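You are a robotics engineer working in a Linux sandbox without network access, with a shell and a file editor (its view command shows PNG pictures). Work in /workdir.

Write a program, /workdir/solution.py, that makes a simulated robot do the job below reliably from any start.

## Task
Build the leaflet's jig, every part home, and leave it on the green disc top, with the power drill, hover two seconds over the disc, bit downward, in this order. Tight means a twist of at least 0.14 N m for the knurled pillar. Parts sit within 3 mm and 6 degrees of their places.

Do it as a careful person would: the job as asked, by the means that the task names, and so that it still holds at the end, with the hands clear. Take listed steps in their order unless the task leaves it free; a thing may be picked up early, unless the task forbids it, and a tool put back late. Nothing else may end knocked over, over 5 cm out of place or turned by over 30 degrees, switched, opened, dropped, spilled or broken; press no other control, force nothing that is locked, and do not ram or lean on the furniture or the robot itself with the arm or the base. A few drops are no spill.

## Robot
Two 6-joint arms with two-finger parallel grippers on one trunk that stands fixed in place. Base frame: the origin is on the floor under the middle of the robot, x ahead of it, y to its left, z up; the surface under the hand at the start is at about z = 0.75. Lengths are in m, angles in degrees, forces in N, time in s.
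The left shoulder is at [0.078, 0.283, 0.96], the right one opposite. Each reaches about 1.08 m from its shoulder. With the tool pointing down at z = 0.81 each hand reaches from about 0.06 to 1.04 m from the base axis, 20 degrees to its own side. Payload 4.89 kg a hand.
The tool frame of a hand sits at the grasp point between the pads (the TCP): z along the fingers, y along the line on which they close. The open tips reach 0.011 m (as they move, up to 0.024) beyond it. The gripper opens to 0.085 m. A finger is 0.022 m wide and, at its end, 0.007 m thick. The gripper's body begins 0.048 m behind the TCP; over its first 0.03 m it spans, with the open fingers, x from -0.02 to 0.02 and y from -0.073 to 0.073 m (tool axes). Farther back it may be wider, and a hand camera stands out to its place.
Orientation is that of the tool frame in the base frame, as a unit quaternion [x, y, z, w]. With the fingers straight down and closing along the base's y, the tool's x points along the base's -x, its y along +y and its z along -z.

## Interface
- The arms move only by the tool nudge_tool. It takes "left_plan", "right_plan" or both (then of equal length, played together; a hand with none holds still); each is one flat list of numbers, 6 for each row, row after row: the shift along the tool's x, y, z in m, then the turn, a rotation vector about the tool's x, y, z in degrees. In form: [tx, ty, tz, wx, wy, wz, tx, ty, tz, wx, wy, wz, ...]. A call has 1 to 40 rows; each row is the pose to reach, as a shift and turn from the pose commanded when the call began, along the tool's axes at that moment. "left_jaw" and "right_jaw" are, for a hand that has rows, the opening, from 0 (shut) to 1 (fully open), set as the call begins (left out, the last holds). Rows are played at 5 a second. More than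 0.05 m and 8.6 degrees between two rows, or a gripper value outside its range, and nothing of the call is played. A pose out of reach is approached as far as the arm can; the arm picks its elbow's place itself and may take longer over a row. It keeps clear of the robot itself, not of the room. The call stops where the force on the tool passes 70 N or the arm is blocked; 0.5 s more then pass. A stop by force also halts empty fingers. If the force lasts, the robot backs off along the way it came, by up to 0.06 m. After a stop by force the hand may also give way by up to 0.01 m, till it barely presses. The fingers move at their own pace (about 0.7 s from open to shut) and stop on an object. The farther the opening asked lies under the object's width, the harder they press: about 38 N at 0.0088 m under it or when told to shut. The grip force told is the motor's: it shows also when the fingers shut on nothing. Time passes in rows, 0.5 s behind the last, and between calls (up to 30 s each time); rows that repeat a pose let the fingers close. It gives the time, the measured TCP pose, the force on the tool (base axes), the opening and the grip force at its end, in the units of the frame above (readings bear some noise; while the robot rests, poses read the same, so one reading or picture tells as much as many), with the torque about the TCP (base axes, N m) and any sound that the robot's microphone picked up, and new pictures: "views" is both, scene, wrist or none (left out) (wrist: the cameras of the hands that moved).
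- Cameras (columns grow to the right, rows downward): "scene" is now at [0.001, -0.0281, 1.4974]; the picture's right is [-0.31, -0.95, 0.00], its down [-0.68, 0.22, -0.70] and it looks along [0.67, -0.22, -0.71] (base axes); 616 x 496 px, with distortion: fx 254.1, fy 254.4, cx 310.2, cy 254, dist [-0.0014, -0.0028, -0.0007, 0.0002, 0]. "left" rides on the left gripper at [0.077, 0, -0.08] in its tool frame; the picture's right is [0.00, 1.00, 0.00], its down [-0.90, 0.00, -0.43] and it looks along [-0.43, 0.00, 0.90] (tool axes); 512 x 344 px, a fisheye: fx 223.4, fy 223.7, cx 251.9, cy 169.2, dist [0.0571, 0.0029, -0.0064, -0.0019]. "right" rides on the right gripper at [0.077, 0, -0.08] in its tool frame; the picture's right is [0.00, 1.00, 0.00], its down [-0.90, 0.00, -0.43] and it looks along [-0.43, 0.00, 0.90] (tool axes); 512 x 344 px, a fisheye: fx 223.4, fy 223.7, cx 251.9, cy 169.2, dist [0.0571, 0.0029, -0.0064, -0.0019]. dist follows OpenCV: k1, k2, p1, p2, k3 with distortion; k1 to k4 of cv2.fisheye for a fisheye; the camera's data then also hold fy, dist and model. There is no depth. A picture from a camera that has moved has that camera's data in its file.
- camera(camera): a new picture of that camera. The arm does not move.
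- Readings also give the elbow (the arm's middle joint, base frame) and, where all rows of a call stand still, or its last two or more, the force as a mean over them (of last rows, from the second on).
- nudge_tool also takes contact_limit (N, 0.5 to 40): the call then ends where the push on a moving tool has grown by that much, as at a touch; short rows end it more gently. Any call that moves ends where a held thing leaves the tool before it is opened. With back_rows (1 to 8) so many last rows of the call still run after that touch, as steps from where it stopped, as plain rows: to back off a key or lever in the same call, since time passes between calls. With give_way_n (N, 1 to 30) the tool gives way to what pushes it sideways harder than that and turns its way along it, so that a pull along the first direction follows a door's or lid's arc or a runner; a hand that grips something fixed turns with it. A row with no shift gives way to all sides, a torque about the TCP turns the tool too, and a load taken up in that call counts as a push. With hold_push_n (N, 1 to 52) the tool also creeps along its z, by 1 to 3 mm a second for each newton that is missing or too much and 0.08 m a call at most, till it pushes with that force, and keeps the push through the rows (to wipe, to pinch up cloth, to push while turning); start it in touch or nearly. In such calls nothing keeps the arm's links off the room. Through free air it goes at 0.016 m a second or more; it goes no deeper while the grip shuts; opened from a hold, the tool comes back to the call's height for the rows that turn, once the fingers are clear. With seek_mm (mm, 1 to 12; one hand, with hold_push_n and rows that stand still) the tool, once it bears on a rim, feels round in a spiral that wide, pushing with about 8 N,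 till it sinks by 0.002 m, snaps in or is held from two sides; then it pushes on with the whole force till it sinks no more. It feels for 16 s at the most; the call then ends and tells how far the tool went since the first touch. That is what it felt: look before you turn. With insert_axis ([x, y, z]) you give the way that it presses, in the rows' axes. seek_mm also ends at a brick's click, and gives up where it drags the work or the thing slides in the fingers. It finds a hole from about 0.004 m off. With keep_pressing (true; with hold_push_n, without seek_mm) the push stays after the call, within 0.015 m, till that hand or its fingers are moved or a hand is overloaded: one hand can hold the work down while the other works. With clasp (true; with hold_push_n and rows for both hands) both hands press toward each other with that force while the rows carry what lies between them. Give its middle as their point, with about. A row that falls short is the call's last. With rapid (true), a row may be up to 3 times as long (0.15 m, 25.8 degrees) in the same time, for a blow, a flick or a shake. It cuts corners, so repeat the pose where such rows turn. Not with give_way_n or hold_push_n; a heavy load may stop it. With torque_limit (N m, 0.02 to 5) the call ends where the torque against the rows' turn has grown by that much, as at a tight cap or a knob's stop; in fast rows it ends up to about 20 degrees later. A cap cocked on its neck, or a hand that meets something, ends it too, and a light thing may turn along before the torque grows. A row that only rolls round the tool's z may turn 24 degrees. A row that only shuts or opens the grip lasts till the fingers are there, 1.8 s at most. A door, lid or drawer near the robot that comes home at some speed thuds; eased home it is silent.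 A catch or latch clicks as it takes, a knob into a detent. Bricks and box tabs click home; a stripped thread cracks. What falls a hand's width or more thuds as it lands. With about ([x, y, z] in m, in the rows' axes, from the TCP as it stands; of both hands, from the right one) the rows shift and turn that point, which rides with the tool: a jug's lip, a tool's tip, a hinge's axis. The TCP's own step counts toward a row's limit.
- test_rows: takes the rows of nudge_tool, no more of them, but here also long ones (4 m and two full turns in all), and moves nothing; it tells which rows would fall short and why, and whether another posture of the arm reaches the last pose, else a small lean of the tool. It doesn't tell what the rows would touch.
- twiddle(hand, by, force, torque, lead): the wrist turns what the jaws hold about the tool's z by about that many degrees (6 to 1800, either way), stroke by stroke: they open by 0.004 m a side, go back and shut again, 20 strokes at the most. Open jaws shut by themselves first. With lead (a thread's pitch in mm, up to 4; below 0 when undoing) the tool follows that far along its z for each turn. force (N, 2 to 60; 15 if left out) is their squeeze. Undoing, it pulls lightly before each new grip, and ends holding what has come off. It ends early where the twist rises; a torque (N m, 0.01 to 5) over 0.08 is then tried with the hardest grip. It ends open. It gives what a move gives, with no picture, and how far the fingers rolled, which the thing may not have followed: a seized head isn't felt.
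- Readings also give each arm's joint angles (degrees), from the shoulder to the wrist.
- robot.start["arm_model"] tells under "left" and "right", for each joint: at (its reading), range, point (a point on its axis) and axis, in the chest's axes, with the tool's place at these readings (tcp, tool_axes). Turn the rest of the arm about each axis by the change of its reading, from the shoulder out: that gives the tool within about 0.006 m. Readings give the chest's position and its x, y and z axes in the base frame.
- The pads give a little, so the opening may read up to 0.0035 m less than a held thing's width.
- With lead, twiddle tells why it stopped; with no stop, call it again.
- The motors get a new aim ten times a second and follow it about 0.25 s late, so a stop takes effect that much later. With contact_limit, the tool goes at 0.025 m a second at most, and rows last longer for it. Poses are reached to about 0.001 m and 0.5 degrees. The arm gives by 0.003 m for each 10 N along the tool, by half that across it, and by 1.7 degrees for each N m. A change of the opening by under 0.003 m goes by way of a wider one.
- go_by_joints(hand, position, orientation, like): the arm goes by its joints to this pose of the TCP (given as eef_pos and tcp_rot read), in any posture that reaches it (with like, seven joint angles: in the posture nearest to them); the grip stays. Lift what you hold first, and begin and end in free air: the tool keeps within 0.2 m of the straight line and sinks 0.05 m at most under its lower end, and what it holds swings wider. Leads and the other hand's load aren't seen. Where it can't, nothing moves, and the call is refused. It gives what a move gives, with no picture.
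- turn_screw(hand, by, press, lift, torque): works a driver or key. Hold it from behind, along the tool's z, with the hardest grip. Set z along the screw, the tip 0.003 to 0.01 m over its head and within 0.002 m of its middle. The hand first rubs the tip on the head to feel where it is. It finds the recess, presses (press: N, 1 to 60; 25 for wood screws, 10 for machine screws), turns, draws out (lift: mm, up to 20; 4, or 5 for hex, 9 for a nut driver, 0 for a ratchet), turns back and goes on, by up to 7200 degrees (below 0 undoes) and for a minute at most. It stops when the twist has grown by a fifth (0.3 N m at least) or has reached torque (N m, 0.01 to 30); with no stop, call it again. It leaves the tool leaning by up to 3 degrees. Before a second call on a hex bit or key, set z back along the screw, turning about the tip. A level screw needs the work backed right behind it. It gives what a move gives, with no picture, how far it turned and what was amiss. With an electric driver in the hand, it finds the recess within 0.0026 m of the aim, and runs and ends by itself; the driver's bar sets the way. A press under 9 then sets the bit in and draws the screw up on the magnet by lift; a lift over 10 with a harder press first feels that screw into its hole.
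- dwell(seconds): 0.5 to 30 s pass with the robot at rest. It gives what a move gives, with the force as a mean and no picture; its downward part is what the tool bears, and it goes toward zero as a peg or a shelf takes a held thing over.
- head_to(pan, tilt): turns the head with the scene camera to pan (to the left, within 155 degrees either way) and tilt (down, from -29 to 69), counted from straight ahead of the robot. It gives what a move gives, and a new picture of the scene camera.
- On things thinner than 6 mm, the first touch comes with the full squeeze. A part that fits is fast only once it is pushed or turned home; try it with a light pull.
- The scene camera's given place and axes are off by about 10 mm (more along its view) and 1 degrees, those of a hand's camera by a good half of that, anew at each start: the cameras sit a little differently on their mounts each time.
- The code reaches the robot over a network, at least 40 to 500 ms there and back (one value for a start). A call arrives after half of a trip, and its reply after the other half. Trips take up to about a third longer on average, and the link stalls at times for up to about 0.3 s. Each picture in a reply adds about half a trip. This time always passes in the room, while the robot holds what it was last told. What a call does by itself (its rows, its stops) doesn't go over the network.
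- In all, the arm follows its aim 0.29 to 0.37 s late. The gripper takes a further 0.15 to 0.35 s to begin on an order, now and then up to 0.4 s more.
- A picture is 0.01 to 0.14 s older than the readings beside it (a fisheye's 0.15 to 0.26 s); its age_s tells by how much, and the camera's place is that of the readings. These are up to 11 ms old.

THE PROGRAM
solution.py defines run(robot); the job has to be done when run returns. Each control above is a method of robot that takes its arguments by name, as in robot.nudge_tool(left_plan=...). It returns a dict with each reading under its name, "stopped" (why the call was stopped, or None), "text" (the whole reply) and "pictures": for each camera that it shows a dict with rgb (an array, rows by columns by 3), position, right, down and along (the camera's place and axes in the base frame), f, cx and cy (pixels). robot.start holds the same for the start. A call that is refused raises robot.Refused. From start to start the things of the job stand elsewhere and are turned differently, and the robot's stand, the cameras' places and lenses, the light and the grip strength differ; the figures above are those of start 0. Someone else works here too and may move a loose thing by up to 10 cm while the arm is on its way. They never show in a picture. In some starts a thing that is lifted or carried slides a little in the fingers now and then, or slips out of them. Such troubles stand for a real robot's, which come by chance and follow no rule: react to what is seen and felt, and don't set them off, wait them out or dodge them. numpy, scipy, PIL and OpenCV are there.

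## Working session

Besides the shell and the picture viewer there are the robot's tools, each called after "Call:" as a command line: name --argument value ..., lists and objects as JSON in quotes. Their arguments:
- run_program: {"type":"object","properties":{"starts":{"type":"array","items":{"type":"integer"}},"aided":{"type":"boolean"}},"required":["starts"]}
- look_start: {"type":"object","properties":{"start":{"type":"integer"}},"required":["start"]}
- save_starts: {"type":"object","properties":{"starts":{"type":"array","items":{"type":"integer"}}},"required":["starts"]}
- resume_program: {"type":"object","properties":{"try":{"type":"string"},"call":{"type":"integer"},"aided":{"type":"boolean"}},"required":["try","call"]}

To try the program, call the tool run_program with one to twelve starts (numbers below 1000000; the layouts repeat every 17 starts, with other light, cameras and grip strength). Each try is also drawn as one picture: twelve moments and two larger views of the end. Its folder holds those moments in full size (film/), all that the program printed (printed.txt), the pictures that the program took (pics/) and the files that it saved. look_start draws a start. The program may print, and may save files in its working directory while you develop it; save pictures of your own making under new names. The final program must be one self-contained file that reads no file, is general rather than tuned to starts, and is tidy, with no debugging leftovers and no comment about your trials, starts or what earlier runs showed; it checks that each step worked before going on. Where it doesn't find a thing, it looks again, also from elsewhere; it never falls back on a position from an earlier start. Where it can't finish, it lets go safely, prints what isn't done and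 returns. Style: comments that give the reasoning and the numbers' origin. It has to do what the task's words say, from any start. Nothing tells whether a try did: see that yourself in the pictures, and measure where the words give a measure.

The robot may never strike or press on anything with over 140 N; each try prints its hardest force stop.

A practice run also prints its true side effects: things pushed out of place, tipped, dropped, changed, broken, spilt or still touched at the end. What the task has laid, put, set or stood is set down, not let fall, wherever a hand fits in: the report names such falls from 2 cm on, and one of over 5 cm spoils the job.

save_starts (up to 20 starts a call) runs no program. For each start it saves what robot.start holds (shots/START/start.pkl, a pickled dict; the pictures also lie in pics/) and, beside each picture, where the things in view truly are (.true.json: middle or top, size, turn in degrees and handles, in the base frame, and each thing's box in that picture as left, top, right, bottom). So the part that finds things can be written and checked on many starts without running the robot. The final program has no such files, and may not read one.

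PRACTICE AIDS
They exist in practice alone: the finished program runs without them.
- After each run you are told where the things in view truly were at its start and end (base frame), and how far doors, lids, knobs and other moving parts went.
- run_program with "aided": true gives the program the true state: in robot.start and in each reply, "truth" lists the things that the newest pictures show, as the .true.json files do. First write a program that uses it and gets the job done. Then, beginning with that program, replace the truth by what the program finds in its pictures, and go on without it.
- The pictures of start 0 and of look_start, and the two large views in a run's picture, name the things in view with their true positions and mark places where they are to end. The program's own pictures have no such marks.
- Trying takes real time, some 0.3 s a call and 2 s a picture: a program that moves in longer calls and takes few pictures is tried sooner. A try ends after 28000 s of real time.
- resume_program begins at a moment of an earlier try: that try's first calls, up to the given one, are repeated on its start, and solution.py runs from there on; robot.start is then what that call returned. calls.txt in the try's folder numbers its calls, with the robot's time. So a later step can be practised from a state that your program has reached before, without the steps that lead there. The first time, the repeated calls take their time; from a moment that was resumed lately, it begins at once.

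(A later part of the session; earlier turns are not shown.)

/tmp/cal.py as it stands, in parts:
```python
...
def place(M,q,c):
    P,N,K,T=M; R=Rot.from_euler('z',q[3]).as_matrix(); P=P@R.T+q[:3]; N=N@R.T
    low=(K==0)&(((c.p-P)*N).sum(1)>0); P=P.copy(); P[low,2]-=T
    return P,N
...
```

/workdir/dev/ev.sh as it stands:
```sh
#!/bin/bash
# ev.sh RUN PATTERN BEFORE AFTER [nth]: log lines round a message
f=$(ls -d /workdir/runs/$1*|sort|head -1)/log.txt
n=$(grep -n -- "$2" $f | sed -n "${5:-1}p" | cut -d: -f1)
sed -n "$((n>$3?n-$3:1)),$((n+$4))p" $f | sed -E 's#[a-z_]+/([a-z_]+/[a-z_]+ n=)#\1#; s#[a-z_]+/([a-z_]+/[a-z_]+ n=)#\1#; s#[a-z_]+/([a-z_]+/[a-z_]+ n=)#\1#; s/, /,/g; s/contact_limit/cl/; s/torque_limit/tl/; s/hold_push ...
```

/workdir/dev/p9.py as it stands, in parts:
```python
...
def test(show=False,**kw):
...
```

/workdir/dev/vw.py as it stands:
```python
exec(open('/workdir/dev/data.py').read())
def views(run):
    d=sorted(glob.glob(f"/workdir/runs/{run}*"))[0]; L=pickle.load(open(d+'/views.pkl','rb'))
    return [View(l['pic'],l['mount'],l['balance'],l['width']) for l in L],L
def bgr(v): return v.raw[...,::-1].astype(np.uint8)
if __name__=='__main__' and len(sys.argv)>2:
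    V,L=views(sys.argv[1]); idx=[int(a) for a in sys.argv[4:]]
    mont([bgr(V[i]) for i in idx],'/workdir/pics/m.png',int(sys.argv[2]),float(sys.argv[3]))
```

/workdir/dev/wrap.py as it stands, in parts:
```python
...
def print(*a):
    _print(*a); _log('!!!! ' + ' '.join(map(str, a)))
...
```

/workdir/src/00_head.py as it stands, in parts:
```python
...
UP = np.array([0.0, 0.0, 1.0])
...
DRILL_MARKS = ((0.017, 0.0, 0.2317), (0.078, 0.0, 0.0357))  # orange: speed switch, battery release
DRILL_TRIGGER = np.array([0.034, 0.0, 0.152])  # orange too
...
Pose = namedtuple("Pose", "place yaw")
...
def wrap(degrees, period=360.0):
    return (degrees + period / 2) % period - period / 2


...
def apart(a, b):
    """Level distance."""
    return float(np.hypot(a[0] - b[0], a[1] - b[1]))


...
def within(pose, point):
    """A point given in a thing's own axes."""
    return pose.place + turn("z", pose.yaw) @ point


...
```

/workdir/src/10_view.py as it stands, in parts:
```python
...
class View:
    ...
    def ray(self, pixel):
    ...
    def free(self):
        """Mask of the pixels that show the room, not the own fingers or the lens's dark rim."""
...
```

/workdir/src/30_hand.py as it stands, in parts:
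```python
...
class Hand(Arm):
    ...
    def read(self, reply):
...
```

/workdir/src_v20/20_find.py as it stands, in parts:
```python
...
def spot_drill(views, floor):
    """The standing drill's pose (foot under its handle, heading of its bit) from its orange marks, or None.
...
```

View /workdir/runs/021_start12/film.png

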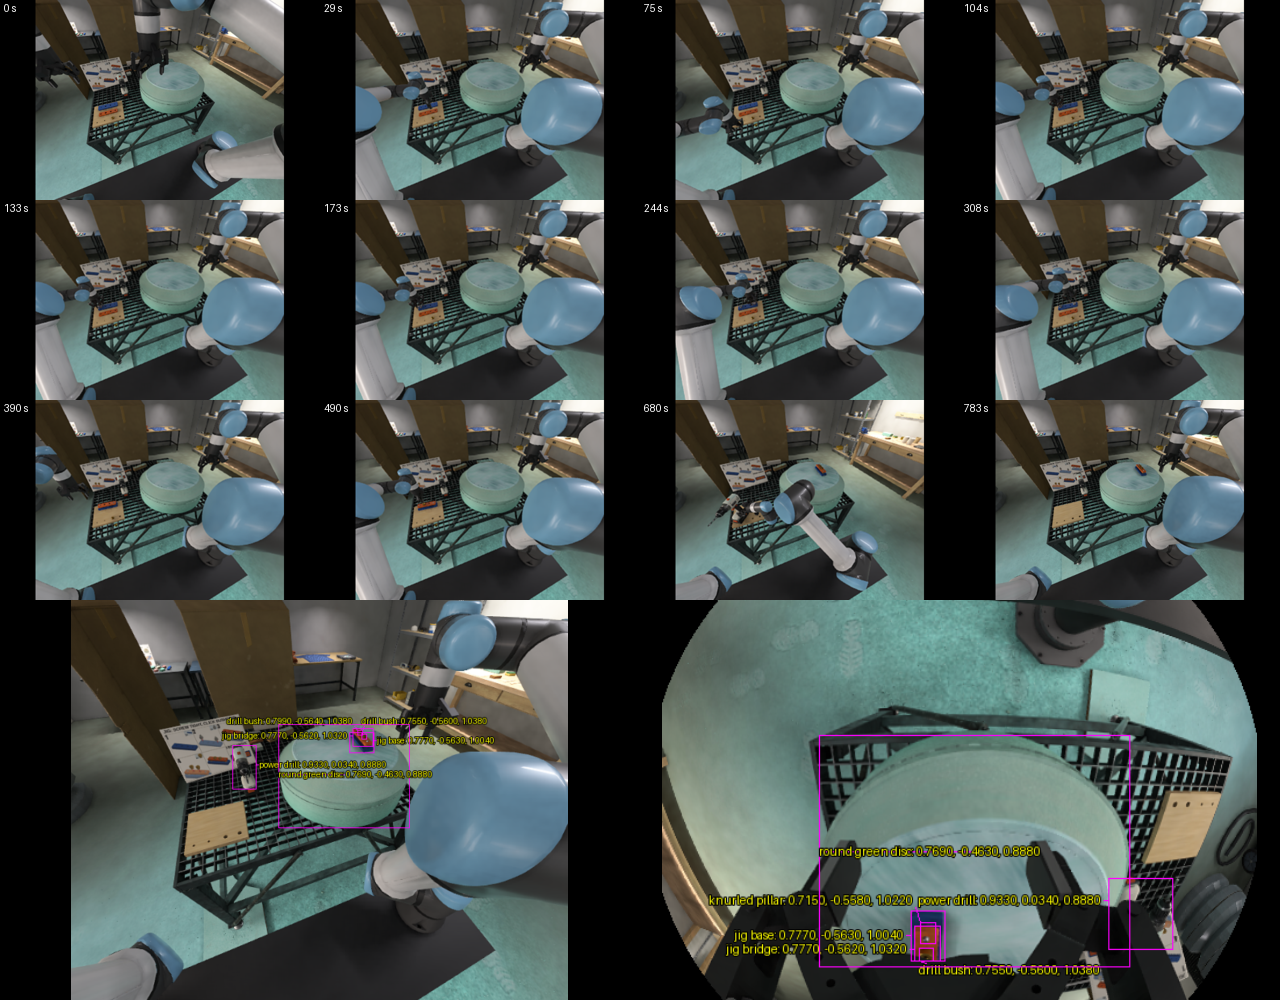

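Call:
run_program --starts '[13,14,15,16,34,35,41,42]' --aided true

```text
start 13: the program ran to its end; ended at 826 s after 357 calls; force stops 0; side effects: none; picture: runs/022_start13/film.png
truly, at the start (base frame, m): green disc top top [0.765, -0.35, 0.997], turned 0.0 degrees; jig base middle [0.765, 0.31, 0.777], turned -90.0 degrees; jig bridge middle [0.682, 0.31, 0.776], turned -90.0 degrees; knurled pillar middle [0.605, 0.405, 0.78], turned 0.0 degrees; drill bush middle [0.565, 0.117, 0.762], turned -20.0 degrees; knurled pillar middle [0.524, 0.328, 0.771], turned -4.0 degrees; drill bush middle [0.523, 0.28, 0.762], turned -147.0 degrees; power drill middle [0.976, 0.104, 0.888], turned 147.0 degrees; round green disc middle [0.766, -0.35, 0.888], turned 0.0 degrees
truly, at the end (base frame, m): green disc top top [0.765, -0.35, 0.997], turned 0.0 degrees; jig base middle [0.779, -0.435, 1.004], turned 6.0 degrees; jig bridge middle [0.778, -0.435, 1.032], turned 6.0 degrees; knurled pillar middle [0.717, -0.442, 1.022], turned 135.0 degrees; drill bush middle [0.8, -0.433, 1.038], turned -18.0 degrees; drill bush middle [0.757, -0.437, 1.038], turned -151.0 degrees; power drill middle [0.976, 0.104, 0.888], turned 147.0 degrees; round green disc middle [0.766, -0.35, 0.888], turned 0.0 degrees
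truly, parts that move: drill chuck turns from 0 (shut) to 360 (open) degrees: 0 at the start, 0 to 0 on the way, 0 at the end; drill torque collar turns from 0 (shut) to 240 (open) degrees: 240 at the start, 240 to 240 on the way, 240 at the end; drill speed switch slides from 0 (shut) to 12 (open) mm: 0 at the start, 0 to 0 on the way, 0 at the end; battery release button turns from 0 (shut) to 12 (open) degrees: -0 at the start, -0 to -0 on the way, -0 at the end; drill trigger slides from 0 (shut) to 9 (open) mm: -0 at the start, -0 to -0 on the way, -0 at the end; drill direction switch slides from -5 (shut) to 5 (open) mm: 5 at the start, 5 to 5 on the way, 5 at the end
survey: the board is not in sight
fit pillar: the pillar is not down on the base

start 14: the program ran to its end; ended at 764 s after 333 calls; force stops 0; side effects: none; picture: runs/022_start14/film.png
truly, at the start (base frame, m): green disc top top [0.831, -0.414, 0.997], turned 0.0 degrees; jig base middle [0.815, 0.26, 0.777], turned -90.0 degrees; jig bridge middle [0.732, 0.26, 0.776], turned -90.0 degrees; knurled pillar middle [0.655, 0.355, 0.78], turned 0.0 degrees; drill bush middle [0.573, 0.27, 0.762], turned 156.0 degrees; knurled pillar middle [0.655, 0.295, 0.78], turned 0.0 degrees; drill bush middle [0.581, 0.127, 0.762], turned 143.0 degrees; power drill middle [0.856, 0.017, 0.888], turned 147.0 degrees; round green disc middle [0.832, -0.414, 0.888], turned 0.0 degrees
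truly, at the end (base frame, m): green disc top top [0.831, -0.414, 0.997], turned 0.0 degrees; jig base middle [0.844, -0.506, 1.004], turned 0.0 degrees; jig bridge middle [0.844, -0.507, 1.032], turned 0.0 degrees; drill bush middle [0.823, -0.508, 1.038], turned 157.0 degrees; knurled pillar middle [0.782, -0.506, 1.022], turned -171.0 degrees; drill bush middle [0.866, -0.507, 1.038], turned 143.0 degrees; power drill middle [0.853, 0.019, 0.888], turned 147.0 degrees; round green disc middle [0.832, -0.414, 0.888], turned 0.0 degrees
truly, parts that move: drill chuck turns from 0 (shut) to 360 (open) degrees: 0 at the start, 0 to 0 on the way, 0 at the end; drill torque collar turns from 0 (shut) to 240 (open) degrees: 240 at the start, 240 to 240 on the way, 240 at the end; drill speed switch slides from 0 (shut) to 12 (open) mm: 0 at the start, 0 to 0 on the way, 0 at the end; drill trigger slides from 0 (shut) to 9 (open) mm: -0 at the start, -0 to -0 on the way, -0 at the end; battery release button turns from 0 (shut) to 12 (open) degrees: -0 at the start, -0 to -0 on the way, -0 at the end; drill direction switch slides from -5 (shut) to 5 (open) mm: 5 at the start, 5 to 5 on the way, 5 at the end
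fit bridge: there is no room to grip the bridge
fit bridge: the bridge slipped out of the fingers

start 15: the program ran to its end; ended at 738 s after 332 calls; force stops 0; side effects: none; picture: runs/022_start15/film.png
truly, at the start (base frame, m): green disc top top [0.757, -0.474, 0.997], turned 2.0 degrees; jig base middle [0.765, 0.21, 0.777], turned -90.0 degrees; jig bridge middle [0.682, 0.21, 0.776], turned -90.0 degrees; knurled pillar middle [0.503, 0.287, 0.771], turned 108.0 degrees; drill bush middle [0.533, 0.223, 0.762], turned 114.0 degrees; knurled pillar middle [0.605, 0.245, 0.78], turned 0.0 degrees; drill bush middle [0.501, -0.046, 0.762], turned 50.0 degrees; power drill middle [0.866, -0.059, 0.888], turned 177.0 degrees; round green disc middle [0.757, -0.474, 0.888], turned 2.0 degrees
truly, at the end (base frame, m): green disc top top [0.757, -0.474, 0.997], turned 2.0 degrees; jig base middle [0.757, -0.571, 1.004], turned -5.0 degrees; jig bridge middle [0.757, -0.571, 1.032], turned -5.0 degrees; drill bush middle [0.735, -0.569, 1.038], turned 108.0 degrees; knurled pillar middle [0.695, -0.565, 1.022], turned 124.0 degrees; drill bush middle [0.779, -0.573, 1.038], turned 45.0 degrees; power drill middle [0.864, -0.059, 0.888], turned 177.0 degrees; round green disc middle [0.757, -0.474, 0.888], turned 2.0 degrees
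truly, parts that move: drill chuck turns from 0 (shut) to 360 (open) degrees: 0 at the start, 0 to 0 on the way, 0 at the end; drill torque collar turns from 0 (shut) to 240 (open) degrees: 240 at the start, 240 to 240 on the way, 240 at the end; drill speed switch slides from 0 (shut) to 12 (open) mm: 0 at the start, 0 to 0 on the way, 0 at the end; drill trigger slides from 0 (shut) to 9 (open) mm: -0 at the start, -0 to -0 on the way, -0 at the end; battery release button turns from 0 (shut) to 12 (open) degrees: -0 at the start, -0 to -0 on the way, -0 at the end; drill direction switch slides from -5 (shut) to 5 (open) mm: 5 at the start, 5 to 5 on the way, 5 at the end
hover drill: the drill is no longer where it was
hover drill: the drill is no longer where it was
hover drill: the drill is no longer where it was
hover drill: the drill is no longer where it was

start 16: the program ran to its end; ended at 706 s after 289 calls; force stops 0; side effects: none; picture: runs/022_start16/film.png
truly, at the start (base frame, m): green disc top top [0.731, -0.406, 0.997], turned -4.0 degrees; jig base middle [0.715, 0.26, 0.777], turned -90.0 degrees; jig bridge middle [0.632, 0.26, 0.776], turned -90.0 degrees; knurled pillar middle [0.457, 0.247, 0.771], turned 10.0 degrees; drill bush middle [0.458, 0.086, 0.762], turned 87.0 degrees; knurled pillar middle [0.555, 0.295, 0.78], turned 0.0 degrees; drill bush middle [0.446, 0.295, 0.762], turned 72.0 degrees; power drill middle [0.925, 0.015, 0.888], turned 174.0 degrees; round green disc middle [0.731, -0.406, 0.888], turned -4.0 degrees
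truly, at the end (base frame, m): green disc top top [0.731, -0.406, 0.997], turned -4.0 degrees; jig base middle [0.732, -0.503, 1.004], turned 0.0 degrees; jig bridge middle [0.732, -0.504, 1.032], turned 0.0 degrees; knurled pillar middle [0.794, -0.503, 1.022], turned 114.0 degrees; drill bush middle [0.754, -0.503, 1.038], turned 87.0 degrees; knurled pillar middle [0.67, -0.504, 1.022], turned 130.0 degrees; drill bush middle [0.71, -0.504, 1.038], turned 68.0 degrees; power drill middle [0.923, 0.013, 0.888], turned 173.0 degrees; round green disc middle [0.731, -0.406, 0.888], turned -4.0 degrees
truly, parts that move: drill chuck turns from 0 (shut) to 360 (open) degrees: 0 at the start, 0 to 0 on the way, 0 at the end; drill torque collar turns from 0 (shut) to 240 (open) degrees: 240 at the start, 240 to 240 on the way, 240 at the end; drill speed switch slides from 0 (shut) to 12 (open) mm: 0 at the start, 0 to 0 on the way, 0 at the end; battery release button turns from 0 (shut) to 12 (open) degrees: -0 at the start, -0 to -0 on the way, -0 at the end; drill trigger slides from 0 (shut) to 9 (open) mm: -0 at the start, -0 to -0 on the way, -0 at the end; drill direction switch slides from -5 (shut) to 5 (open) mm: 5 at the start, 5 to 5 on the way, 5 at the end

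start 34: the program ran to its end; ended at 928 s after 397 calls; force stops 0; side effects: none; picture: runs/022_start34/film.png
truly, at the start (base frame, m): green disc top top [0.735, -0.425, 0.997], turned -1.0 degrees; jig base middle [0.715, 0.26, 0.777], turned -90.0 degrees; jig bridge middle [0.632, 0.26, 0.776], turned -90.0 degrees; knurled pillar middle [0.555, 0.355, 0.78], turned 0.0 degrees; drill bush middle [0.521, 0.032, 0.762], turned 64.0 degrees; knurled pillar middle [0.463, 0.342, 0.771], turned 148.0 degrees; drill bush middle [0.448, 0.207, 0.762], turned -125.0 degrees; power drill middle [0.861, 0.141, 0.888], turned 173.0 degrees; round green disc middle [0.736, -0.425, 0.888], turned -1.0 degrees
truly, at the end (base frame, m): green disc top top [0.735, -0.425, 0.997], turned -1.0 degrees; jig base middle [0.734, -0.511, 1.004], turned -1.0 degrees; jig bridge middle [0.734, -0.51, 1.032], turned -1.0 degrees; knurled pillar middle [0.672, -0.51, 1.022], turned 119.0 degrees; drill bush middle [0.756, -0.511, 1.038], turned 67.0 degrees; drill bush middle [0.712, -0.51, 1.038], turned -156.0 degrees; power drill middle [0.86, 0.14, 0.888], turned 172.0 degrees; round green disc middle [0.736, -0.425, 0.888], turned -1.0 degrees
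truly, parts that move: drill chuck turns from 0 (shut) to 360 (open) degrees: 0 at the start, 0 to 0 on the way, 0 at the end; drill torque collar turns from 0 (shut) to 240 (open) degrees: 240 at the start, 240 to 240 on the way, 240 at the end; drill speed switch slides from 0 (shut) to 12 (open) mm: 0 at the start, 0 to 0 on the way, 0 at the end; drill trigger slides from 0 (shut) to 9 (open) mm: -0 at the start, -0 to -0 on the way, -0 at the end; battery release button turns from 0 (shut) to 12 (open) degrees: -0 at the start, -0 to -0 on the way, -0 at the end; drill direction switch slides from -5 (shut) to 5 (open) mm: 5 at the start, 5 to 5 on the way, 5 at the end
fit pillar: the pillar 2 slipped out of the fingers
fit bridge: there is no room to grip the bridge
fit bush: the bush 1 slipped out of the fingers
fit bush: the bush 2 slipped out of the fingers

start 35: the program ran to its end; ended at 861 s after 338 calls; force stops 0; side effects: none; picture: runs/022_start35/film.png
truly, at the start (base frame, m): green disc top top [0.822, -0.344, 0.997], turned 1.0 degrees; jig base middle [0.815, 0.26, 0.777], turned -90.0 degrees; jig bridge middle [0.732, 0.26, 0.776], turned -90.0 degrees; knurled pillar middle [0.542, 0.134, 0.771], turned -170.0 degrees; drill bush middle [0.544, 0.301, 0.762], turned 20.0 degrees; knurled pillar middle [0.538, 0.374, 0.771], turned 143.0 degrees; drill bush middle [0.655, 0.165, 0.77], turned 0.0 degrees; power drill middle [0.978, 0.063, 0.888], turned 176.0 degrees; round green disc middle [0.823, -0.344, 0.888], turned 1.0 degrees
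truly, at the end (base frame, m): green disc top top [0.822, -0.344, 0.997], turned 1.0 degrees; jig base middle [0.837, -0.431, 1.004], turned 5.0 degrees; jig bridge middle [0.837, -0.431, 1.032], turned 5.0 degrees; drill bush middle [0.859, -0.429, 1.038], turned 27.0 degrees; knurled pillar middle [0.775, -0.437, 1.022], turned -126.0 degrees; drill bush middle [0.815, -0.434, 1.038], turned 6.0 degrees; power drill middle [0.978, 0.062, 0.888], turned 176.0 degrees; round green disc middle [0.823, -0.344, 0.888], turned 1.0 degrees
truly, parts that move: drill chuck turns from 0 (shut) to 360 (open) degrees: 0 at the start, 0 to 0 on the way, 0 at the end; drill torque collar turns from 0 (shut) to 240 (open) degrees: 240 at the start, 240 to 240 on the way, 240 at the end; drill trigger slides from 0 (shut) to 9 (open) mm: -0 at the start, -0 to -0 on the way, -0 at the end; battery release button turns from 0 (shut) to 12 (open) degrees: -0 at the start, -0 to -0 on the way, -0 at the end; drill speed switch slides from 0 (shut) to 12 (open) mm: 0 at the start, 0 to 0 on the way, 0 at the end; drill direction switch slides from -5 (shut) to 5 (open) mm: 5 at the start, 5 to 5 on the way, 5 at the end

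start 41: the program ran to its end; ended at 755 s after 313 calls; force stops 0; side effects: none; picture: runs/022_start41/film.png
truly, at the start (base frame, m): green disc top top [0.754, -0.417, 0.997], turned -2.0 degrees; jig base middle [0.765, 0.21, 0.777], turned -90.0 degrees; jig bridge middle [0.682, 0.21, 0.776], turned -90.0 degrees; knurled pillar middle [0.53, 0.329, 0.771], turned 73.0 degrees; drill bush middle [0.641, 0.039, 0.762], turned -147.0 degrees; knurled pillar middle [0.605, 0.245, 0.78], turned 0.0 degrees; drill bush middle [0.494, 0.125, 0.762], turned -157.0 degrees; power drill middle [0.988, 0.011, 0.888], turned -164.0 degrees; round green disc middle [0.754, -0.417, 0.888], turned -2.0 degrees
truly, at the end (base frame, m): green disc top top [0.754, -0.417, 0.997], turned -2.0 degrees; jig base middle [0.759, -0.514, 1.004], turned 180.0 degrees; jig bridge middle [0.759, -0.514, 1.032], turned 180.0 degrees; knurled pillar middle [0.697, -0.514, 1.022], turned -45.0 degrees; drill bush middle [0.781, -0.514, 1.038], turned 101.0 degrees; drill bush middle [0.737, -0.514, 1.038], turned -43.0 degrees; power drill middle [0.989, 0.013, 0.888], turned -166.0 degrees; round green disc middle [0.754, -0.417, 0.888], turned -2.0 degrees
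truly, parts that move: drill chuck turns from 0 (shut) to 360 (open) degrees: 0 at the start, 0 to 0 on the way, 0 at the end; drill torque collar turns from 0 (shut) to 240 (open) degrees: 240 at the start, 240 to 240 on the way, 240 at the end; drill speed switch slides from 0 (shut) to 12 (open) mm: 0 at the start, 0 to 0 on the way, 0 at the end; battery release button turns from 0 (shut) to 12 (open) degrees: -0 at the start, -0 to -0 on the way, -0 at the end; drill trigger slides from 0 (shut) to 9 (open) mm: -0 at the start, -0 to -0 on the way, -0 at the end; drill direction switch slides from -5 (shut) to 5 (open) mm: 5 at the start, 5 to 5 on the way, 5 at the end
fit bush: the bush 2 slipped out of the fingers
return drill: the drill is no longer where it was
return drill: the drill is no longer where it was

start 42: the program ran to its end; ended at 839 s after 338 calls; force stops 0; side effects: none; picture: runs/022_start42/film.png
truly, at the start (base frame, m): green disc top top [0.836, -0.462, 0.997], turned 0.0 degrees; jig base middle [0.815, 0.16, 0.777], turned -90.0 degrees; jig bridge middle [0.732, 0.16, 0.776], turned -90.0 degrees; knurled pillar middle [0.655, 0.255, 0.78], turned 0.0 degrees; drill bush middle [0.543, 0.099, 0.762], turned 2.0 degrees; knurled pillar middle [0.552, 0.145, 0.771], turned -159.0 degrees; drill bush middle [0.578, -0.082, 0.762], turned 64.0 degrees; power drill middle [1.02, -0.025, 0.888], turned 150.0 degrees; round green disc middle [0.836, -0.462, 0.888], turned 0.0 degrees
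truly, at the end (base frame, m): green disc top top [0.836, -0.462, 0.997], turned 0.0 degrees; jig base middle [0.839, -0.548, 1.004], turned -3.0 degrees; jig bridge middle [0.839, -0.548, 1.032], turned -3.0 degrees; knurled pillar middle [0.777, -0.545, 1.022], turned 127.0 degrees; drill bush middle [0.817, -0.547, 1.038], turned 0.0 degrees; drill bush middle [0.861, -0.549, 1.038], turned 64.0 degrees; power drill middle [1.019, -0.025, 0.888], turned 149.0 degrees; round green disc middle [0.836, -0.462, 0.888], turned 0.0 degrees
truly, parts that move: drill chuck turns from 0 (shut) to 360 (open) degrees: 0 at the start, 0 to 0 on the way, 0 at the end; drill torque collar turns from 0 (shut) to 240 (open) degrees: 240 at the start, 240 to 240 on the way, 240 at the end; drill trigger slides from 0 (shut) to 9 (open) mm: -0 at the start, -0 to -0 on the way, -0 at the end; battery release button turns from 0 (shut) to 12 (open) degrees: -0 at the start, -0 to -0 on the way, -0 at the end; drill direction switch slides from -5 (shut) to 5 (open) mm: 5 at the start, 5 to 5 on the way, 5 at the end; drill speed switch slides from 0 (shut) to 12 (open) mm: 0 at the start, 0 to 0 on the way, 0 at the end
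fit bridge: there is no room to grip the bridge
```

```bash
cd /workdir; W=170 dev/ev.sh 022_start13 "not down on" 14 30 | grep -v "^view"; echo; grep -nE "spot_drill \[|shows_mark|view .*take_drill|TRUE power" runs/022_start15/log.txt | cut -c1-110 | tail -32;  grep -nE "spot_drill \[|shows_mark|view .*take_drill|TRUE power" runs/022_start41/log.txt | cut -c1-110 | tail -14; W=150 dev/ev.sh 022_start13 "board is not in" 22 0 | grep -v "^[0-9]"
```

```text
199.9 l screw/rest n=3 0.036 p=[0.7613,0.4223,0.8079] yaw=-108.0 lean=0.2 F=[-0.3,-0.2,0.0] T=[0.0,0.01,-0.01] w=0.0365 g=0.1 
204.2 l screw/go n=18  p=[0.7616,0.4216,0.8084] yaw=29.5 lean=0.7 F=[-0.3,0.0,0.1] T=[0.0,-0.01,0.03] w=0.0365 g=0.1 
209.5 l screw/stroke n=21 0.0{'tl': 0.2} p=[0.7617,0.4218,0.8082] yaw=-15.4 lean=0.6 F=[-2.4,-1.3,6.2] T=[0.13,0.02,0.05] w=0.0249 g=32.8 
212.1 l screw/stroke n=5 0.036 p=[0.7615,0.4216,0.8082] yaw=29.8 lean=0.5 F=[0.3,0.6,0.3] T=[0.0,0.03,-0.02] w=0.0369 g=0.1 
214.8 l screw/stroke n=10 0.0{'tl': 0.1} p=[0.7614,0.4213,0.8079] yaw=-57.5 lean=0.3 F=[0.5,-1.5,0.1] T=[-0.04,-0.12,-0.02] w=0.0249 g=33.4 ['row 9: the torque grew by th
216.5 l screw/rest n=3 0.036 p=[0.7615,0.4223,0.8079] yaw=-57.0 lean=0.3 F=[-0.2,-0.6,-0.1] T=[0.02,0.04,0.01] w=0.0364 g=0.1 
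219.6 l screw/go n=12  p=[0.7609,0.4217,0.8079] yaw=30.1 lean=0.7 F=[-0.3,-0.6,-0.2] T=[-0.01,0.02,0.03] w=0.0364 g=0.0 
223.8 l screw/stroke n=21 0.0{'tl': 0.2} p=[0.7611,0.4214,0.808] yaw=14.1 lean=0.4 F=[0.2,0.6,0.0] T=[-0.04,0.03,-0.09] w=0.0247 g=32.5 ['row 11: the torque grew by the a
225.6 l fit_pillar/rest n=3 0.04 p=[0.7611,0.4214,0.808] yaw=14.5 lean=0.4 F=[0.1,0.1,0.2] T=[-0.03,-0.02,0.0] w=0.0406 g=0.2 
227.1 l fit_pillar/go n=4  p=[0.7619,0.4213,0.8536] yaw=14.5 lean=0.4 F=[-0.6,0.6,-0.6] T=[0.01,0.02,-0.02] w=0.0406 g=0.0 
228.4 l travel/go n=3 0.0 p=[0.7653,0.4213,0.8575] yaw=30.4 lean=0.1 F=[1.0,1.2,0.2] T=[0.01,0.02,0.0] w=0.0 g=22.4 
230.8 l feel/go n=10 {'cl': 4} p=[0.7641,0.4214,0.8414] yaw=30.4 lean=0.1 F=[-0.1,0.3,0.6] T=[-0.01,-0.01,0.03] w=0.0 g=22.2 ["row 9: touch
232.3 l over_seat/go n=4  p=[0.7654,0.4209,0.87] yaw=30.4 lean=0.1 F=[-0.1,-0.6,0.2] T=[-0.02,-0.01,-0.03] w=0.0 g=21.8 
over_seat 2.4
!!!! fit pillar: the pillar is not down on the base
236.6 l travel/go n=17  p=[0.6835,0.2625,0.8685] yaw=-89.9 lean=0.2 F=[0.1,-0.4,-0.5] T=[0.02,-0.01,-0.03] w=0.0 g=22.1 
238.8 l look_at/rest n=3 0.085 p=[0.6834,0.2625,0.8686] yaw=-89.8 lean=0.0 F=[0.2,0.0,-0.2] T=[-0.02,0.0,0.0] w=0.0853 g=0.0 
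TRUE jig base [0.758,0.36,0.777] yaw -93.0 tilt 0
TRUE jig bridge [0.684,0.313,0.776] yaw -90.0 tilt 0
TRUE knurled pillar [0.761,0.422,0.796] yaw -33.0 tilt 0
TRUE jig board [0.692,0.313,0.76] yaw -90.0 tilt 0
match_plate [0.6857,0.313,0.782] -90.2 [0.86,0.34,0.38,0.86]
240.7 l travel/go n=4  p=[0.7671,0.3121,0.8732] yaw=-89.4 lean=0.2 F=[-0.5,0.3,0.3] T=[-0.03,-0.01,-0.03] w=0.0853 g=0.0 
match_plate [0.7597,0.3598,0.784] -92.7 [0.73,0.07,0.34,0.72]
246.2 l travel/go n=16 0.0 p=[0.7634,0.4228,0.856] yaw=29.9 lean=0.3 F=[-0.2,0.2,0.4] T=[0.01,0.04,-0.04] w=0.0 g=26.8 
248.4 l feel/go n=10 {'cl': 4} p=[0.7623,0.4216,0.8413] yaw=29.9 lean=0.3 F=[-0.2,0.6,1.8] T=[0.03,0.0,0.01] w=0.0 g=26.5 ["row 8: touch
249.9 l over_seat/go n=4  p=[0.7613,0.423,0.8714] yaw=29.9 lean=0.3 F=[-0.1,-0.1,-0.3] T=[0.01,0.01,-0.01] w=0.0 g=27.1 
over_seat 2.3
251.7 l travel/go n=2 0.04 p=[0.7626,0.4226,0.8618] yaw=29.9 lean=0.3 F=[-0.6,-0.3,-0.1] T=[0.01,0.03,-0.03] w=0.0399 g=0.0 
256.0 l feel/go n=18 {'cl': 6} p=[0.7628,0.422,0.8115] yaw=29.9 lean=0.3 F=[0.1,0.4,1.0] T=[0.03,0.0,0.03] w=0.0399 g=0.3 
259.2 l screw/stroke n=10 0.0{'tl': 0.1} p=[0.7621,0.4207,0.8112] yaw=-134.9 lean=0.2 F=[-3.3,-0.7,2.7] T=[-0.08,0.01,0.02] w=0.0248 g=32.9 
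262.3 l screw/stroke n=10 0.036 p=[0.7634,0.4214,0.8114] yaw=30.3 lean=0.3 F=[0.5,0.0,0.4] T=[-0.02,0.02,-0.03] w=0.0357 g=0.0 
265.6 l screw/stroke n=10 0.0{'tl': 0.1} p=[0.7636,0.4219,0.811] yaw=-134.8 lean=0.1 F=[0.2,3.0,0.9] T=[-0.07,-0.15,0.05] w=0.0249 g=32.6 
268.8 l screw/stroke n=10 0.036 p=[0.7625,0.422,0.8114] yaw=30.2 lean=0.3 F=[0.8,-0.3,-0.1] T=[0.0,-0.03,-0.01] w=0.0356 g=0.0 
271.9 l screw/stroke n=10 0.0{'tl': 0.1} p=[0.7645,0.4226,0.8108] yaw=-135.2 lean=0.2 F=[0.8,2.9,3.2] T=[-0.01,0.01,0.02] w=0.0245 g=33.3 
275.5 l screw/stroke n=10 0.036 p=[0.7631,0.4212,0.811] yaw=30.3 lean=0.2 F=[-0.4,0.5,0.3] T=[0.0,0.0,0.01] w=0.0365 g=0.0 
278.7 l screw/stroke n=10 0.0{'tl': 0.1} p=[0.7638,0.4217,0.8102] yaw=-124.7 lean=0.1 F=[-1.8,-1.5,0.5] T=[-0.02,0.06,-0.13] w=0.0249 g=32.7 ['row 10: the torque grew by 
280.5 l screw/rest n=3 0.036 p=[0.7637,0.4218,0.8102] yaw=-124.5 lean=0.1 F=[-0.1,-0.3,-0.1] T=[0.0,0.05,0.0] w=0.0363 g=0.1 
285.2 l screw/go n=20  p=[0.7624,0.4232,0.812] yaw=30.1 lean=0.2 F=[-0.2,0.2,-0.1] T=[-0.01,0.01,0.01] w=0.0369 g=0.1 
288.0 l screw/stroke n=21 0.0{'tl': 0.2} p=[0.7627,0.4222,0.812] yaw=23.7 lean=0.2 F=[-0.5,-1.1,0.8] T=[-0.03,-0.04,-0.16] w=0.0245 g=32.7 ['row 7: the torque grew by the
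289.9 l fit_pillar/rest n=3 0.04 p=[0.7626,0.4222,0.812] yaw=23.9 lean=0.3 F=[0.1,-0.0,0.0] T=[-0.02,0.01,0.0] w=0.0402 g=0.0 
291.5 l fit_pillar/go n=4  p=[0.7621,0.4236,0.8554] yaw=24.4 lean=0.2 F=[-1.2,-0.2,-0.6] T=[0.01,-0.02,0.02] w=0.0402 g=0.1 
293.2 l travel/go n=2 0.0 p=[0.7628,0.4225,0.8555] yaw=30.4 lean=0.2 F=[-0.6,0.5,-0.2] T=[0.0,0.0,0.01] w=0.0 g=22.4 

11:        TRUE power drill [0.866, -0.059, 0.888] yaw 177.0 tilt 180
30:      spot_drill [0.8646, -0.0615, 0.75] 175.1 
328:      spot_drill [0.8643, -0.0605, 0.75] 176.1 
330:      view 47 hover_drill/carry_drill/take_drill
331:      shows_mark True 
344:        TRUE power drill [0.657, 0.255, 0.908] yaw 147.0 tilt 180
351:      spot_drill [0.6553, 0.2538, 0.77] 145.8 
355:      view 50 hover_drill/take_drill
356:      shows_mark False 
367:      spot_drill [0.6558, 0.2539, 0.77] 146.4 
371:      view 53 hover_drill/take_drill
372:      shows_mark False 
383:      spot_drill [0.6554, 0.2539, 0.77] 146.1 
387:      view 56 hover_drill/take_drill
388:      shows_mark False 
399:      spot_drill [0.6556, 0.2539, 0.77] 146.1 
403:      view 59 hover_drill/take_drill
404:      shows_mark False 
415:      spot_drill [0.6554, 0.254, 0.77] 146.2 
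419:      view 62 hover_drill/take_drill
420:      shows_mark True 
455:        TRUE power drill [0.656, 0.256, 0.908] yaw 147.0 tilt 180
462:      spot_drill [0.6546, 0.2542, 0.77] 146.6 
464:      view 65 return_drill/carry_drill/take_drill
465:      shows_mark True 
352:        TRUE power drill [0.688, 0.17, 0.908] yaw -85.0 tilt 180
359:      spot_drill [0.6864, 0.1701, 0.77] -82.9 
362:      view 54 hover_drill/take_drill
363:      shows_mark True 
396:        TRUE power drill [0.688, 0.17, 0.908] yaw -86.0 tilt 180
406:      spot_drill [0.6884, 0.1696, 0.77] -88.3 
408:      view 58 return_drill/carry_drill/take_drill
409:      shows_mark False 
418:      spot_drill [0.6876, 0.1686, 0.77] -86.8 
420:      view 61 return_drill/carry_drill/take_drill
421:      shows_mark False 
430:      spot_drill [0.6878, 0.1686, 0.77] -87.2 
432:      view 64 return_drill/carry_drill/take_drill
433:      shows_mark True 
view 2
TRUE jig board [0.69,0.31,0.76] yaw -90.0 tilt 0
view 3
view 4
view 5
TRUE drill battery [0.961,0.114,0.776] yaw 147.0 tilt 180
view 6
fit_plates [('base','[0.7646,0.3107,0.784] 90.0'),('bridge','[0.6818,0.3106,0.782] 90.0')] [-0.0013,-0.0016,0.0016,-0.0023,-0.0008,0.0009] share 0.60 
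spot_board None 
view 7
spot_board None 
view 8
spot_board None 
view 9
spot_board None 
!!!! survey: the board is not in sight
```

```bash
cd /workdir && W=150 dev/ev.sh 022_start13 "not down on" 46 0 | grep -v "^view" | head -33; python3 dev/vw.py 022_start15 2 1.5 50 62; cp pics/m.png pics/m1.png; python3 dev/vw.py 022_start41 2 1.5 58 64; python3 -c "
import cv2,numpy as np; cv2.imwrite('/workdir/pics/m.png',np.vstack([cv2.imread('/workdir/pics/m1.png'),cv2.imread('/workdir/pics/m.png')]))"
```

```text
TRUE jig base [0.764,0.359,0.777] yaw -89.0 tilt 0
match_plate [0.7656,0.3591,0.784] -89.4 [0.84,0.41,0.34,0.84]
125.8 l travel/go n=13  p=[0.6802,0.4027,0.8797] yaw=-0.3 lean=0.2 F=[0.1,-0.1,-0.3] T=[0.02,0.0,-0.01] w=0.0702 g=0.2 
128.1 l travel/go n=7  p=[0.5981,0.4099,0.8561] yaw=-45.1 lean=0.2 F=[-0.7,-0.8,-0.4] T=[0.02,-0.01,0.01] w=0.0702 g=0.0 
fit_part [0.6066,0.4051,0.7775] tilt 0 az 0 [0.45,0.28] 
134.8 l travel/go n=7 0.046 p=[0.6064,0.4057,0.8449] yaw=-0.1 lean=0.2 F=[-0.3,-0.2,0.2] T=[-0.01,0.0,-0.01] w=0.0464 g=0.1 
score approach_part 0.29
136.2 l approach_part/go n=2  p=[0.6074,0.4057,0.8248] yaw=-0.1 lean=0.2 F=[1.0,1.1,0.9] T=[0.01,0.0,0.0] w=0.0464 g=0.1 
139.1 l feel/go n=11 {'cl': 6} p=[0.6065,0.404,0.7962] yaw=-0.1 lean=0.2 F=[-0.4,0.4,0.6] T=[-0.01,0.02,-0.01] w=0.0464 g=0.0 
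141.5 l grasp/rest n=3 0.016 p=[0.6064,0.404,0.7963] yaw=-0.1 lean=0.2 F=[-0.1,0.2,0.3] T=[0.02,0.02,0.01] w=0.0252 g=27.1 
143.0 l carry_low/go n=3  p=[0.6071,0.4059,0.8147] yaw=-0.1 lean=0.2 F=[0.5,-0.4,-0.1] T=[0.0,-0.01,0.03] w=0.0252 g=26.6 
150.1 l carry_low/go n=20 {'cl': 4} p=[0.7565,0.4208,0.8312] yaw=28.2 lean=0.4 F=[-0.4,0.0,-1.1] T=[0.01,-0.04,-0.02] w=0.0252 g=27.2 
151.3 l carry_low/go n=2 {'cl': 4} p=[0.7638,0.4221,0.8307] yaw=29.5 lean=0.3 F=[-0.6,0.6,-0.4] T=[-0.02,-0.01,0.04] w=0.0252 g=27.1 
TRUE knurled pillar [0.762,0.421,0.814] yaw 30.0 tilt 0
match_plate [0.7658,0.3595,0.784] -89.4 [0.58,0.22,0.21,0.58]
152.8 l enter/go n=2  p=[0.7636,0.421,0.8305] yaw=29.5 lean=0.3 F=[0.1,0.2,-1.2] T=[0.0,0.01,-0.01] w=0.0252 g=27.0 
154.5 l feel/go n=8 {'cl': 4} p=[0.7646,0.4209,0.8205] yaw=29.5 lean=0.4 F=[0.9,-0.5,0.0] T=[0.0,0.01,-0.02] w=0.0252 g=26.8 ["row 6: touch
172.3 l enter/rest n=4 {'push': 6,'seek_mm': 4} p=[0.763,0.421,0.8135] yaw=30.6 lean=0.5 F=[0.2,0.0,5.2] T=[-0.04,0.06,-0.02] w=0.0252 g=27.4 ['the le
174.6 l let_go/rest n=3 0.037 p=[0.763,0.4209,0.8135] yaw=30.6 lean=0.4 F=[0.2,0.0,0.0] T=[0.02,0.0,0.03] w=0.0367 g=0.0 
175.8 l fit_pillar/go n=2  p=[0.761,0.4212,0.8083] yaw=29.3 lean=0.5 F=[-0.6,-0.5,0.2] T=[-0.03,0.01,0.02] w=0.0367 g=0.0 
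178.9 l screw/stroke n=10 0.0{'tl': 0.1} p=[0.7605,0.4217,0.808] yaw=-135.7 lean=0.3 F=[-4.2,0.8,4.0] T=[0.12,-0.06,0.03] w=0.0247 g=33.0 
182.5 l screw/stroke n=10 0.036 p=[0.7616,0.4218,0.8087] yaw=29.4 lean=0.4 F=[-0.1,-0.4,-0.2] T=[0.0,-0.05,0.01] w=0.0362 g=0.1 
185.6 l screw/stroke n=10 0.0{'tl': 0.1} p=[0.7617,0.4219,0.8081] yaw=-135.7 lean=0.5 F=[-1.3,-1.8,1.9] T=[-0.04,-0.03,0.06] w=0.0248 g=32.7 
188.7 l screw/stroke n=10 0.036 p=[0.7624,0.4219,0.8092] yaw=29.4 lean=0.6 F=[0.7,-0.3,0.3] T=[0.01,-0.01,-0.01] w=0.0364 g=0.1 
191.9 l screw/stroke n=10 0.0{'tl': 0.1} p=[0.7621,0.4223,0.8086] yaw=-135.8 lean=0.3 F=[1.0,2.6,2.5] T=[0.17,-0.04,0.02] w=0.0246 g=33.2 
195.0 l screw/stroke n=10 0.036 p=[0.7612,0.4229,0.8084] yaw=29.5 lean=0.6 F=[-0.3,0.1,0.4] T=[0.0,-0.02,0.0] w=0.0365 g=0.0 
198.1 l screw/stroke n=10 0.0{'tl': 0.1} p=[0.7613,0.4223,0.8079] yaw=-108.3 lean=0.2 F=[-1.4,0.0,0.6] T=[0.01,-0.07,-0.03] w=0.0248 g=32.8 ['row 10: 
199.9 l screw/rest n=3 0.036 p=[0.7613,0.4223,0.8079] yaw=-108.0 lean=0.2 F=[-0.3,-0.2,0.0] T=[0.0,0.01,-0.01] w=0.0365 g=0.1 
204.2 l screw/go n=18  p=[0.7616,0.4216,0.8084] yaw=29.5 lean=0.7 F=[-0.3,0.0,0.1] T=[0.0,-0.01,0.03] w=0.0365 g=0.1 
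209.5 l screw/stroke n=21 0.0{'tl': 0.2} p=[0.7617,0.4218,0.8082] yaw=-15.4 lean=0.6 F=[-2.4,-1.3,6.2] T=[0.13,0.02,0.05] w=0.0249 g=32.8 
212.1 l screw/stroke n=5 0.036 p=[0.7615,0.4216,0.8082] yaw=29.8 lean=0.5 F=[0.3,0.6,0.3] T=[0.0,0.03,-0.02] w=0.0369 g=0.1 
214.8 l screw/stroke n=10 0.0{'tl': 0.1} p=[0.7614,0.4213,0.8079] yaw=-57.5 lean=0.3 F=[0.5,-1.5,0.1] T=[-0.04,-0.12,-0.02] w=0.0249 g=33.4 ['row 9: t
216.5 l screw/rest n=3 0.036 p=[0.7615,0.4223,0.8079] yaw=-57.0 lean=0.3 F=[-0.2,-0.6,-0.1] T=[0.02,0.04,0.01] w=0.0364 g=0.1 
```

View /workdir/pics/m.png

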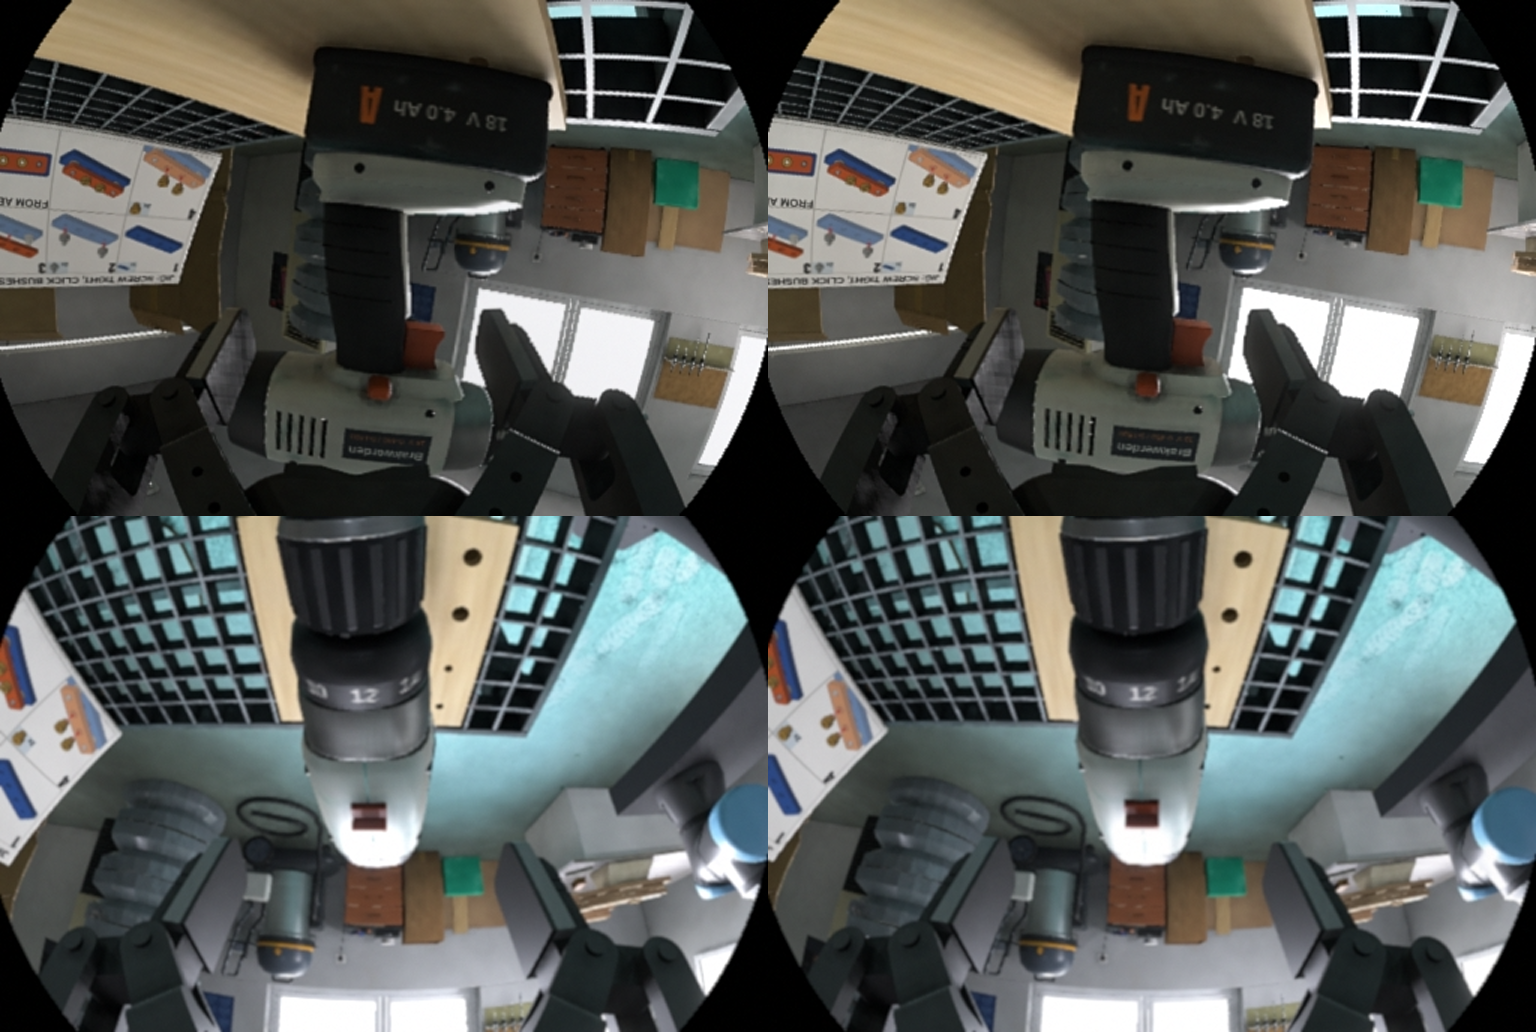

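```bash
cd /workdir && cat > dev/q5.py <<'E'
import re,glob,numpy as np
for f in sorted(glob.glob('/workdir/runs/02[0-9]*/log.txt')):
    L=[l for l in open(f) if re.match(r'[0-9.]+ l ',l)]; out=[]
    for a,b in zip(L,L[1:]):
        if "'torque_limit': 0.2" in b:
            y=lambda l: float(re.search(r'yaw=(\S+)',l)[1]); T=eval(re.search(r'T=(\[.*?\])',b)[1]); z=eval(re.search(r'p=(\[.*?\])',b)[1])[2]
            out.append(f"{(y(a)-y(b))%360:.0f}{'*' if 'torque grew' in b else ''}/{-T[2]:.2f}/z{z*1000-784-24:.1f}")
    print(f.split('/')[-2],*out)
E
python3 dev/q5.py
cat > dev/q6.py <<'E'
exec(open('/workdir/dev/vw.py').read().split("if __name__")[0])
import re
def marks_with(test,close):
    def f(view):
        r,g,b=np.moveaxis(view.raw*view.balance+4,-1,0)
        mask=(test(r,g,b)&(view.free()>0)).astype(np.uint8)
        if close: mask=cv2.morphologyEx(mask,cv2.MORPH_CLOSE,np.ones((close,close),np.uint8))
        _,_,stats,middles=cv2.connectedComponentsWithStats(mask)
        return [(view.ray(m),s[cv2.CC_STAT_AREA]/view.focal[0]**2) for s,m in zip(stats[1:],middles[1:])]
    return f
T={'strict':marks_with(lambda r,g,b:(r>1.5*g)&(r>2.1*b)&(r>60),0),'loose':marks_with(lambda r,g,b:(r>1.4*g)&(r>1.5*b)&(r>35),3),'mid':marks_with(lambda r,g,b:(r>1.5*g)&(r>1.7*b)&(r>35),3),'l2':marks_with(lambda r,g,b:(r>1.3*g)&(r>1.4*b)&(r>30),3)}
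res={k:[] for k in T}; sm={k:[] for k in T}
for d in sorted(glob.glob('/workdir/runs/0[12]*/views.pkl'))[-24:]:
    run=d.split('/')[-2]; V,L=views(run); truth=None
    for i,l in enumerate(L):
        t=[t for t in l['truth'] or [] if t['name']=='power drill']
        if t and t[0]['tilt']==180: truth=Pose(np.array(t[0]['centre'])-UP*0.138,t[0]['yaw'])
        if truth is None or not t: continue
        for k,f in T.items():
            orange_marks=f
            if 'take_drill' in l['who']:
                p=within(truth,DRILL_TRIGGER if l['axes'][2,2]>-0.5 else DRILL_MARKS[0]); line=p-V[i].place
                c=[(np.linalg.norm(np.cross(r,line)),s*(line@line)) for r,s in f(V[i]) if s*(line@line)>30e-6]
                sm[k].append(min(c) if c else (1,0))
            elif 'search_drill' in l['who'] and 'search_drill' in L[i-1]['who'] and 'search_drill' not in L[i-2]['who'] and L[i-1]['width']>0.06:
                p=spot_drill(V[i-1:i+1],round(truth.place[2],2))
                res[k].append((apart(p.place,truth.place)*1000,abs(wrap(p.yaw-truth.yaw))) if p else (np.nan,np.nan))
for k in T:
    r=np.array(res[k]); s=np.array(sm[k])
    print(k,len(r),'missed',np.isnan(r[:,0]).sum(),'mm',np.nanpercentile(r[:,0],[50,90,100]).round(1),'deg',np.nanpercentile(r[:,1],[50,90,100]).round(1),'| mark off mm',(np.sort(s[:,0])[-8:]*1000).round(1),'area',(np.sort(s[:,1])[:6]*1e6).round(),len(s))
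E
OMP_NUM_THREADS=1 python3 dev/q6.py
```

```text
020_start25 6*/0.17/z2.7 2*/0.19/z3.1
020_start31 13*/0.11/z3.4 8*/0.17/z4.2
020_start38 11*/0.18/z3.7 15*/0.19/z3.8
020_start5 13*/0.14/z3.3
021_start12 2*/0.19/z3.1 15*/0.19/z4.5
021_start31 12*/0.18/z2.9 7*/0.17/z4.5
021_start38 11*/0.22/z4.5 12*/0.21/z4.0
021_start5 5*/0.21/z3.4 14*/0.19/z3.7
022_start13 45/-0.05/z0.2 16*/0.09/z0.0 6*/0.16/z4.0 10*/0.16/z2.2
022_start14 45/-0.02/z0.6 18*/0.13/z0.5 7*/0.17/z3.7
022_start15 5*/0.19/z4.1 3*/0.21/z3.9
022_start16 5*/0.18/z3.2 6*/0.21/z4.5
022_start34 12*/0.17/z0.6 10*/0.22/z3.6
022_start35 2*/0.20/z3.8 7*/0.13/z4.1
022_start41 15*/0.07/z2.7 11*/0.17/z4.6
022_start42 10*/0.18/z1.3 15*/0.24/z4.1
strict 57 missed 7 mm [1.6 2.6 4. ] deg [0.6 1.2 2.6] | mark off mm [ 7.   8.3  8.3  8.8  9.2 38.5 38.8 41.2] area [ 39.  42. 186. 186. 187. 191.] 57
loose 57 missed 4 mm [1.7 3.  3.9] deg [0.7 1.3 3. ] | mark off mm [4.8 5.  6.3 6.4 6.6 6.9 7.2 7.3] area [ 61. 122. 142. 143. 176. 201.] 57
mid 57 missed 4 mm [1.7 2.9 4. ] deg [0.7 1.5 3.1] | mark off mm [ 4.8  6.1  6.3  6.7  6.9  7.   7.2 38.3] area [ 95. 106. 111. 169. 192. 198.] 57
l2 57 missed 4 mm [1.6 2.8 4.1] deg [0.7 1.2 3.1] | mark off mm [4.9 4.9 6.1 6.4 6.6 7.  7.  7.1] area [135. 138. 162. 163. 180. 211.] 57
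```

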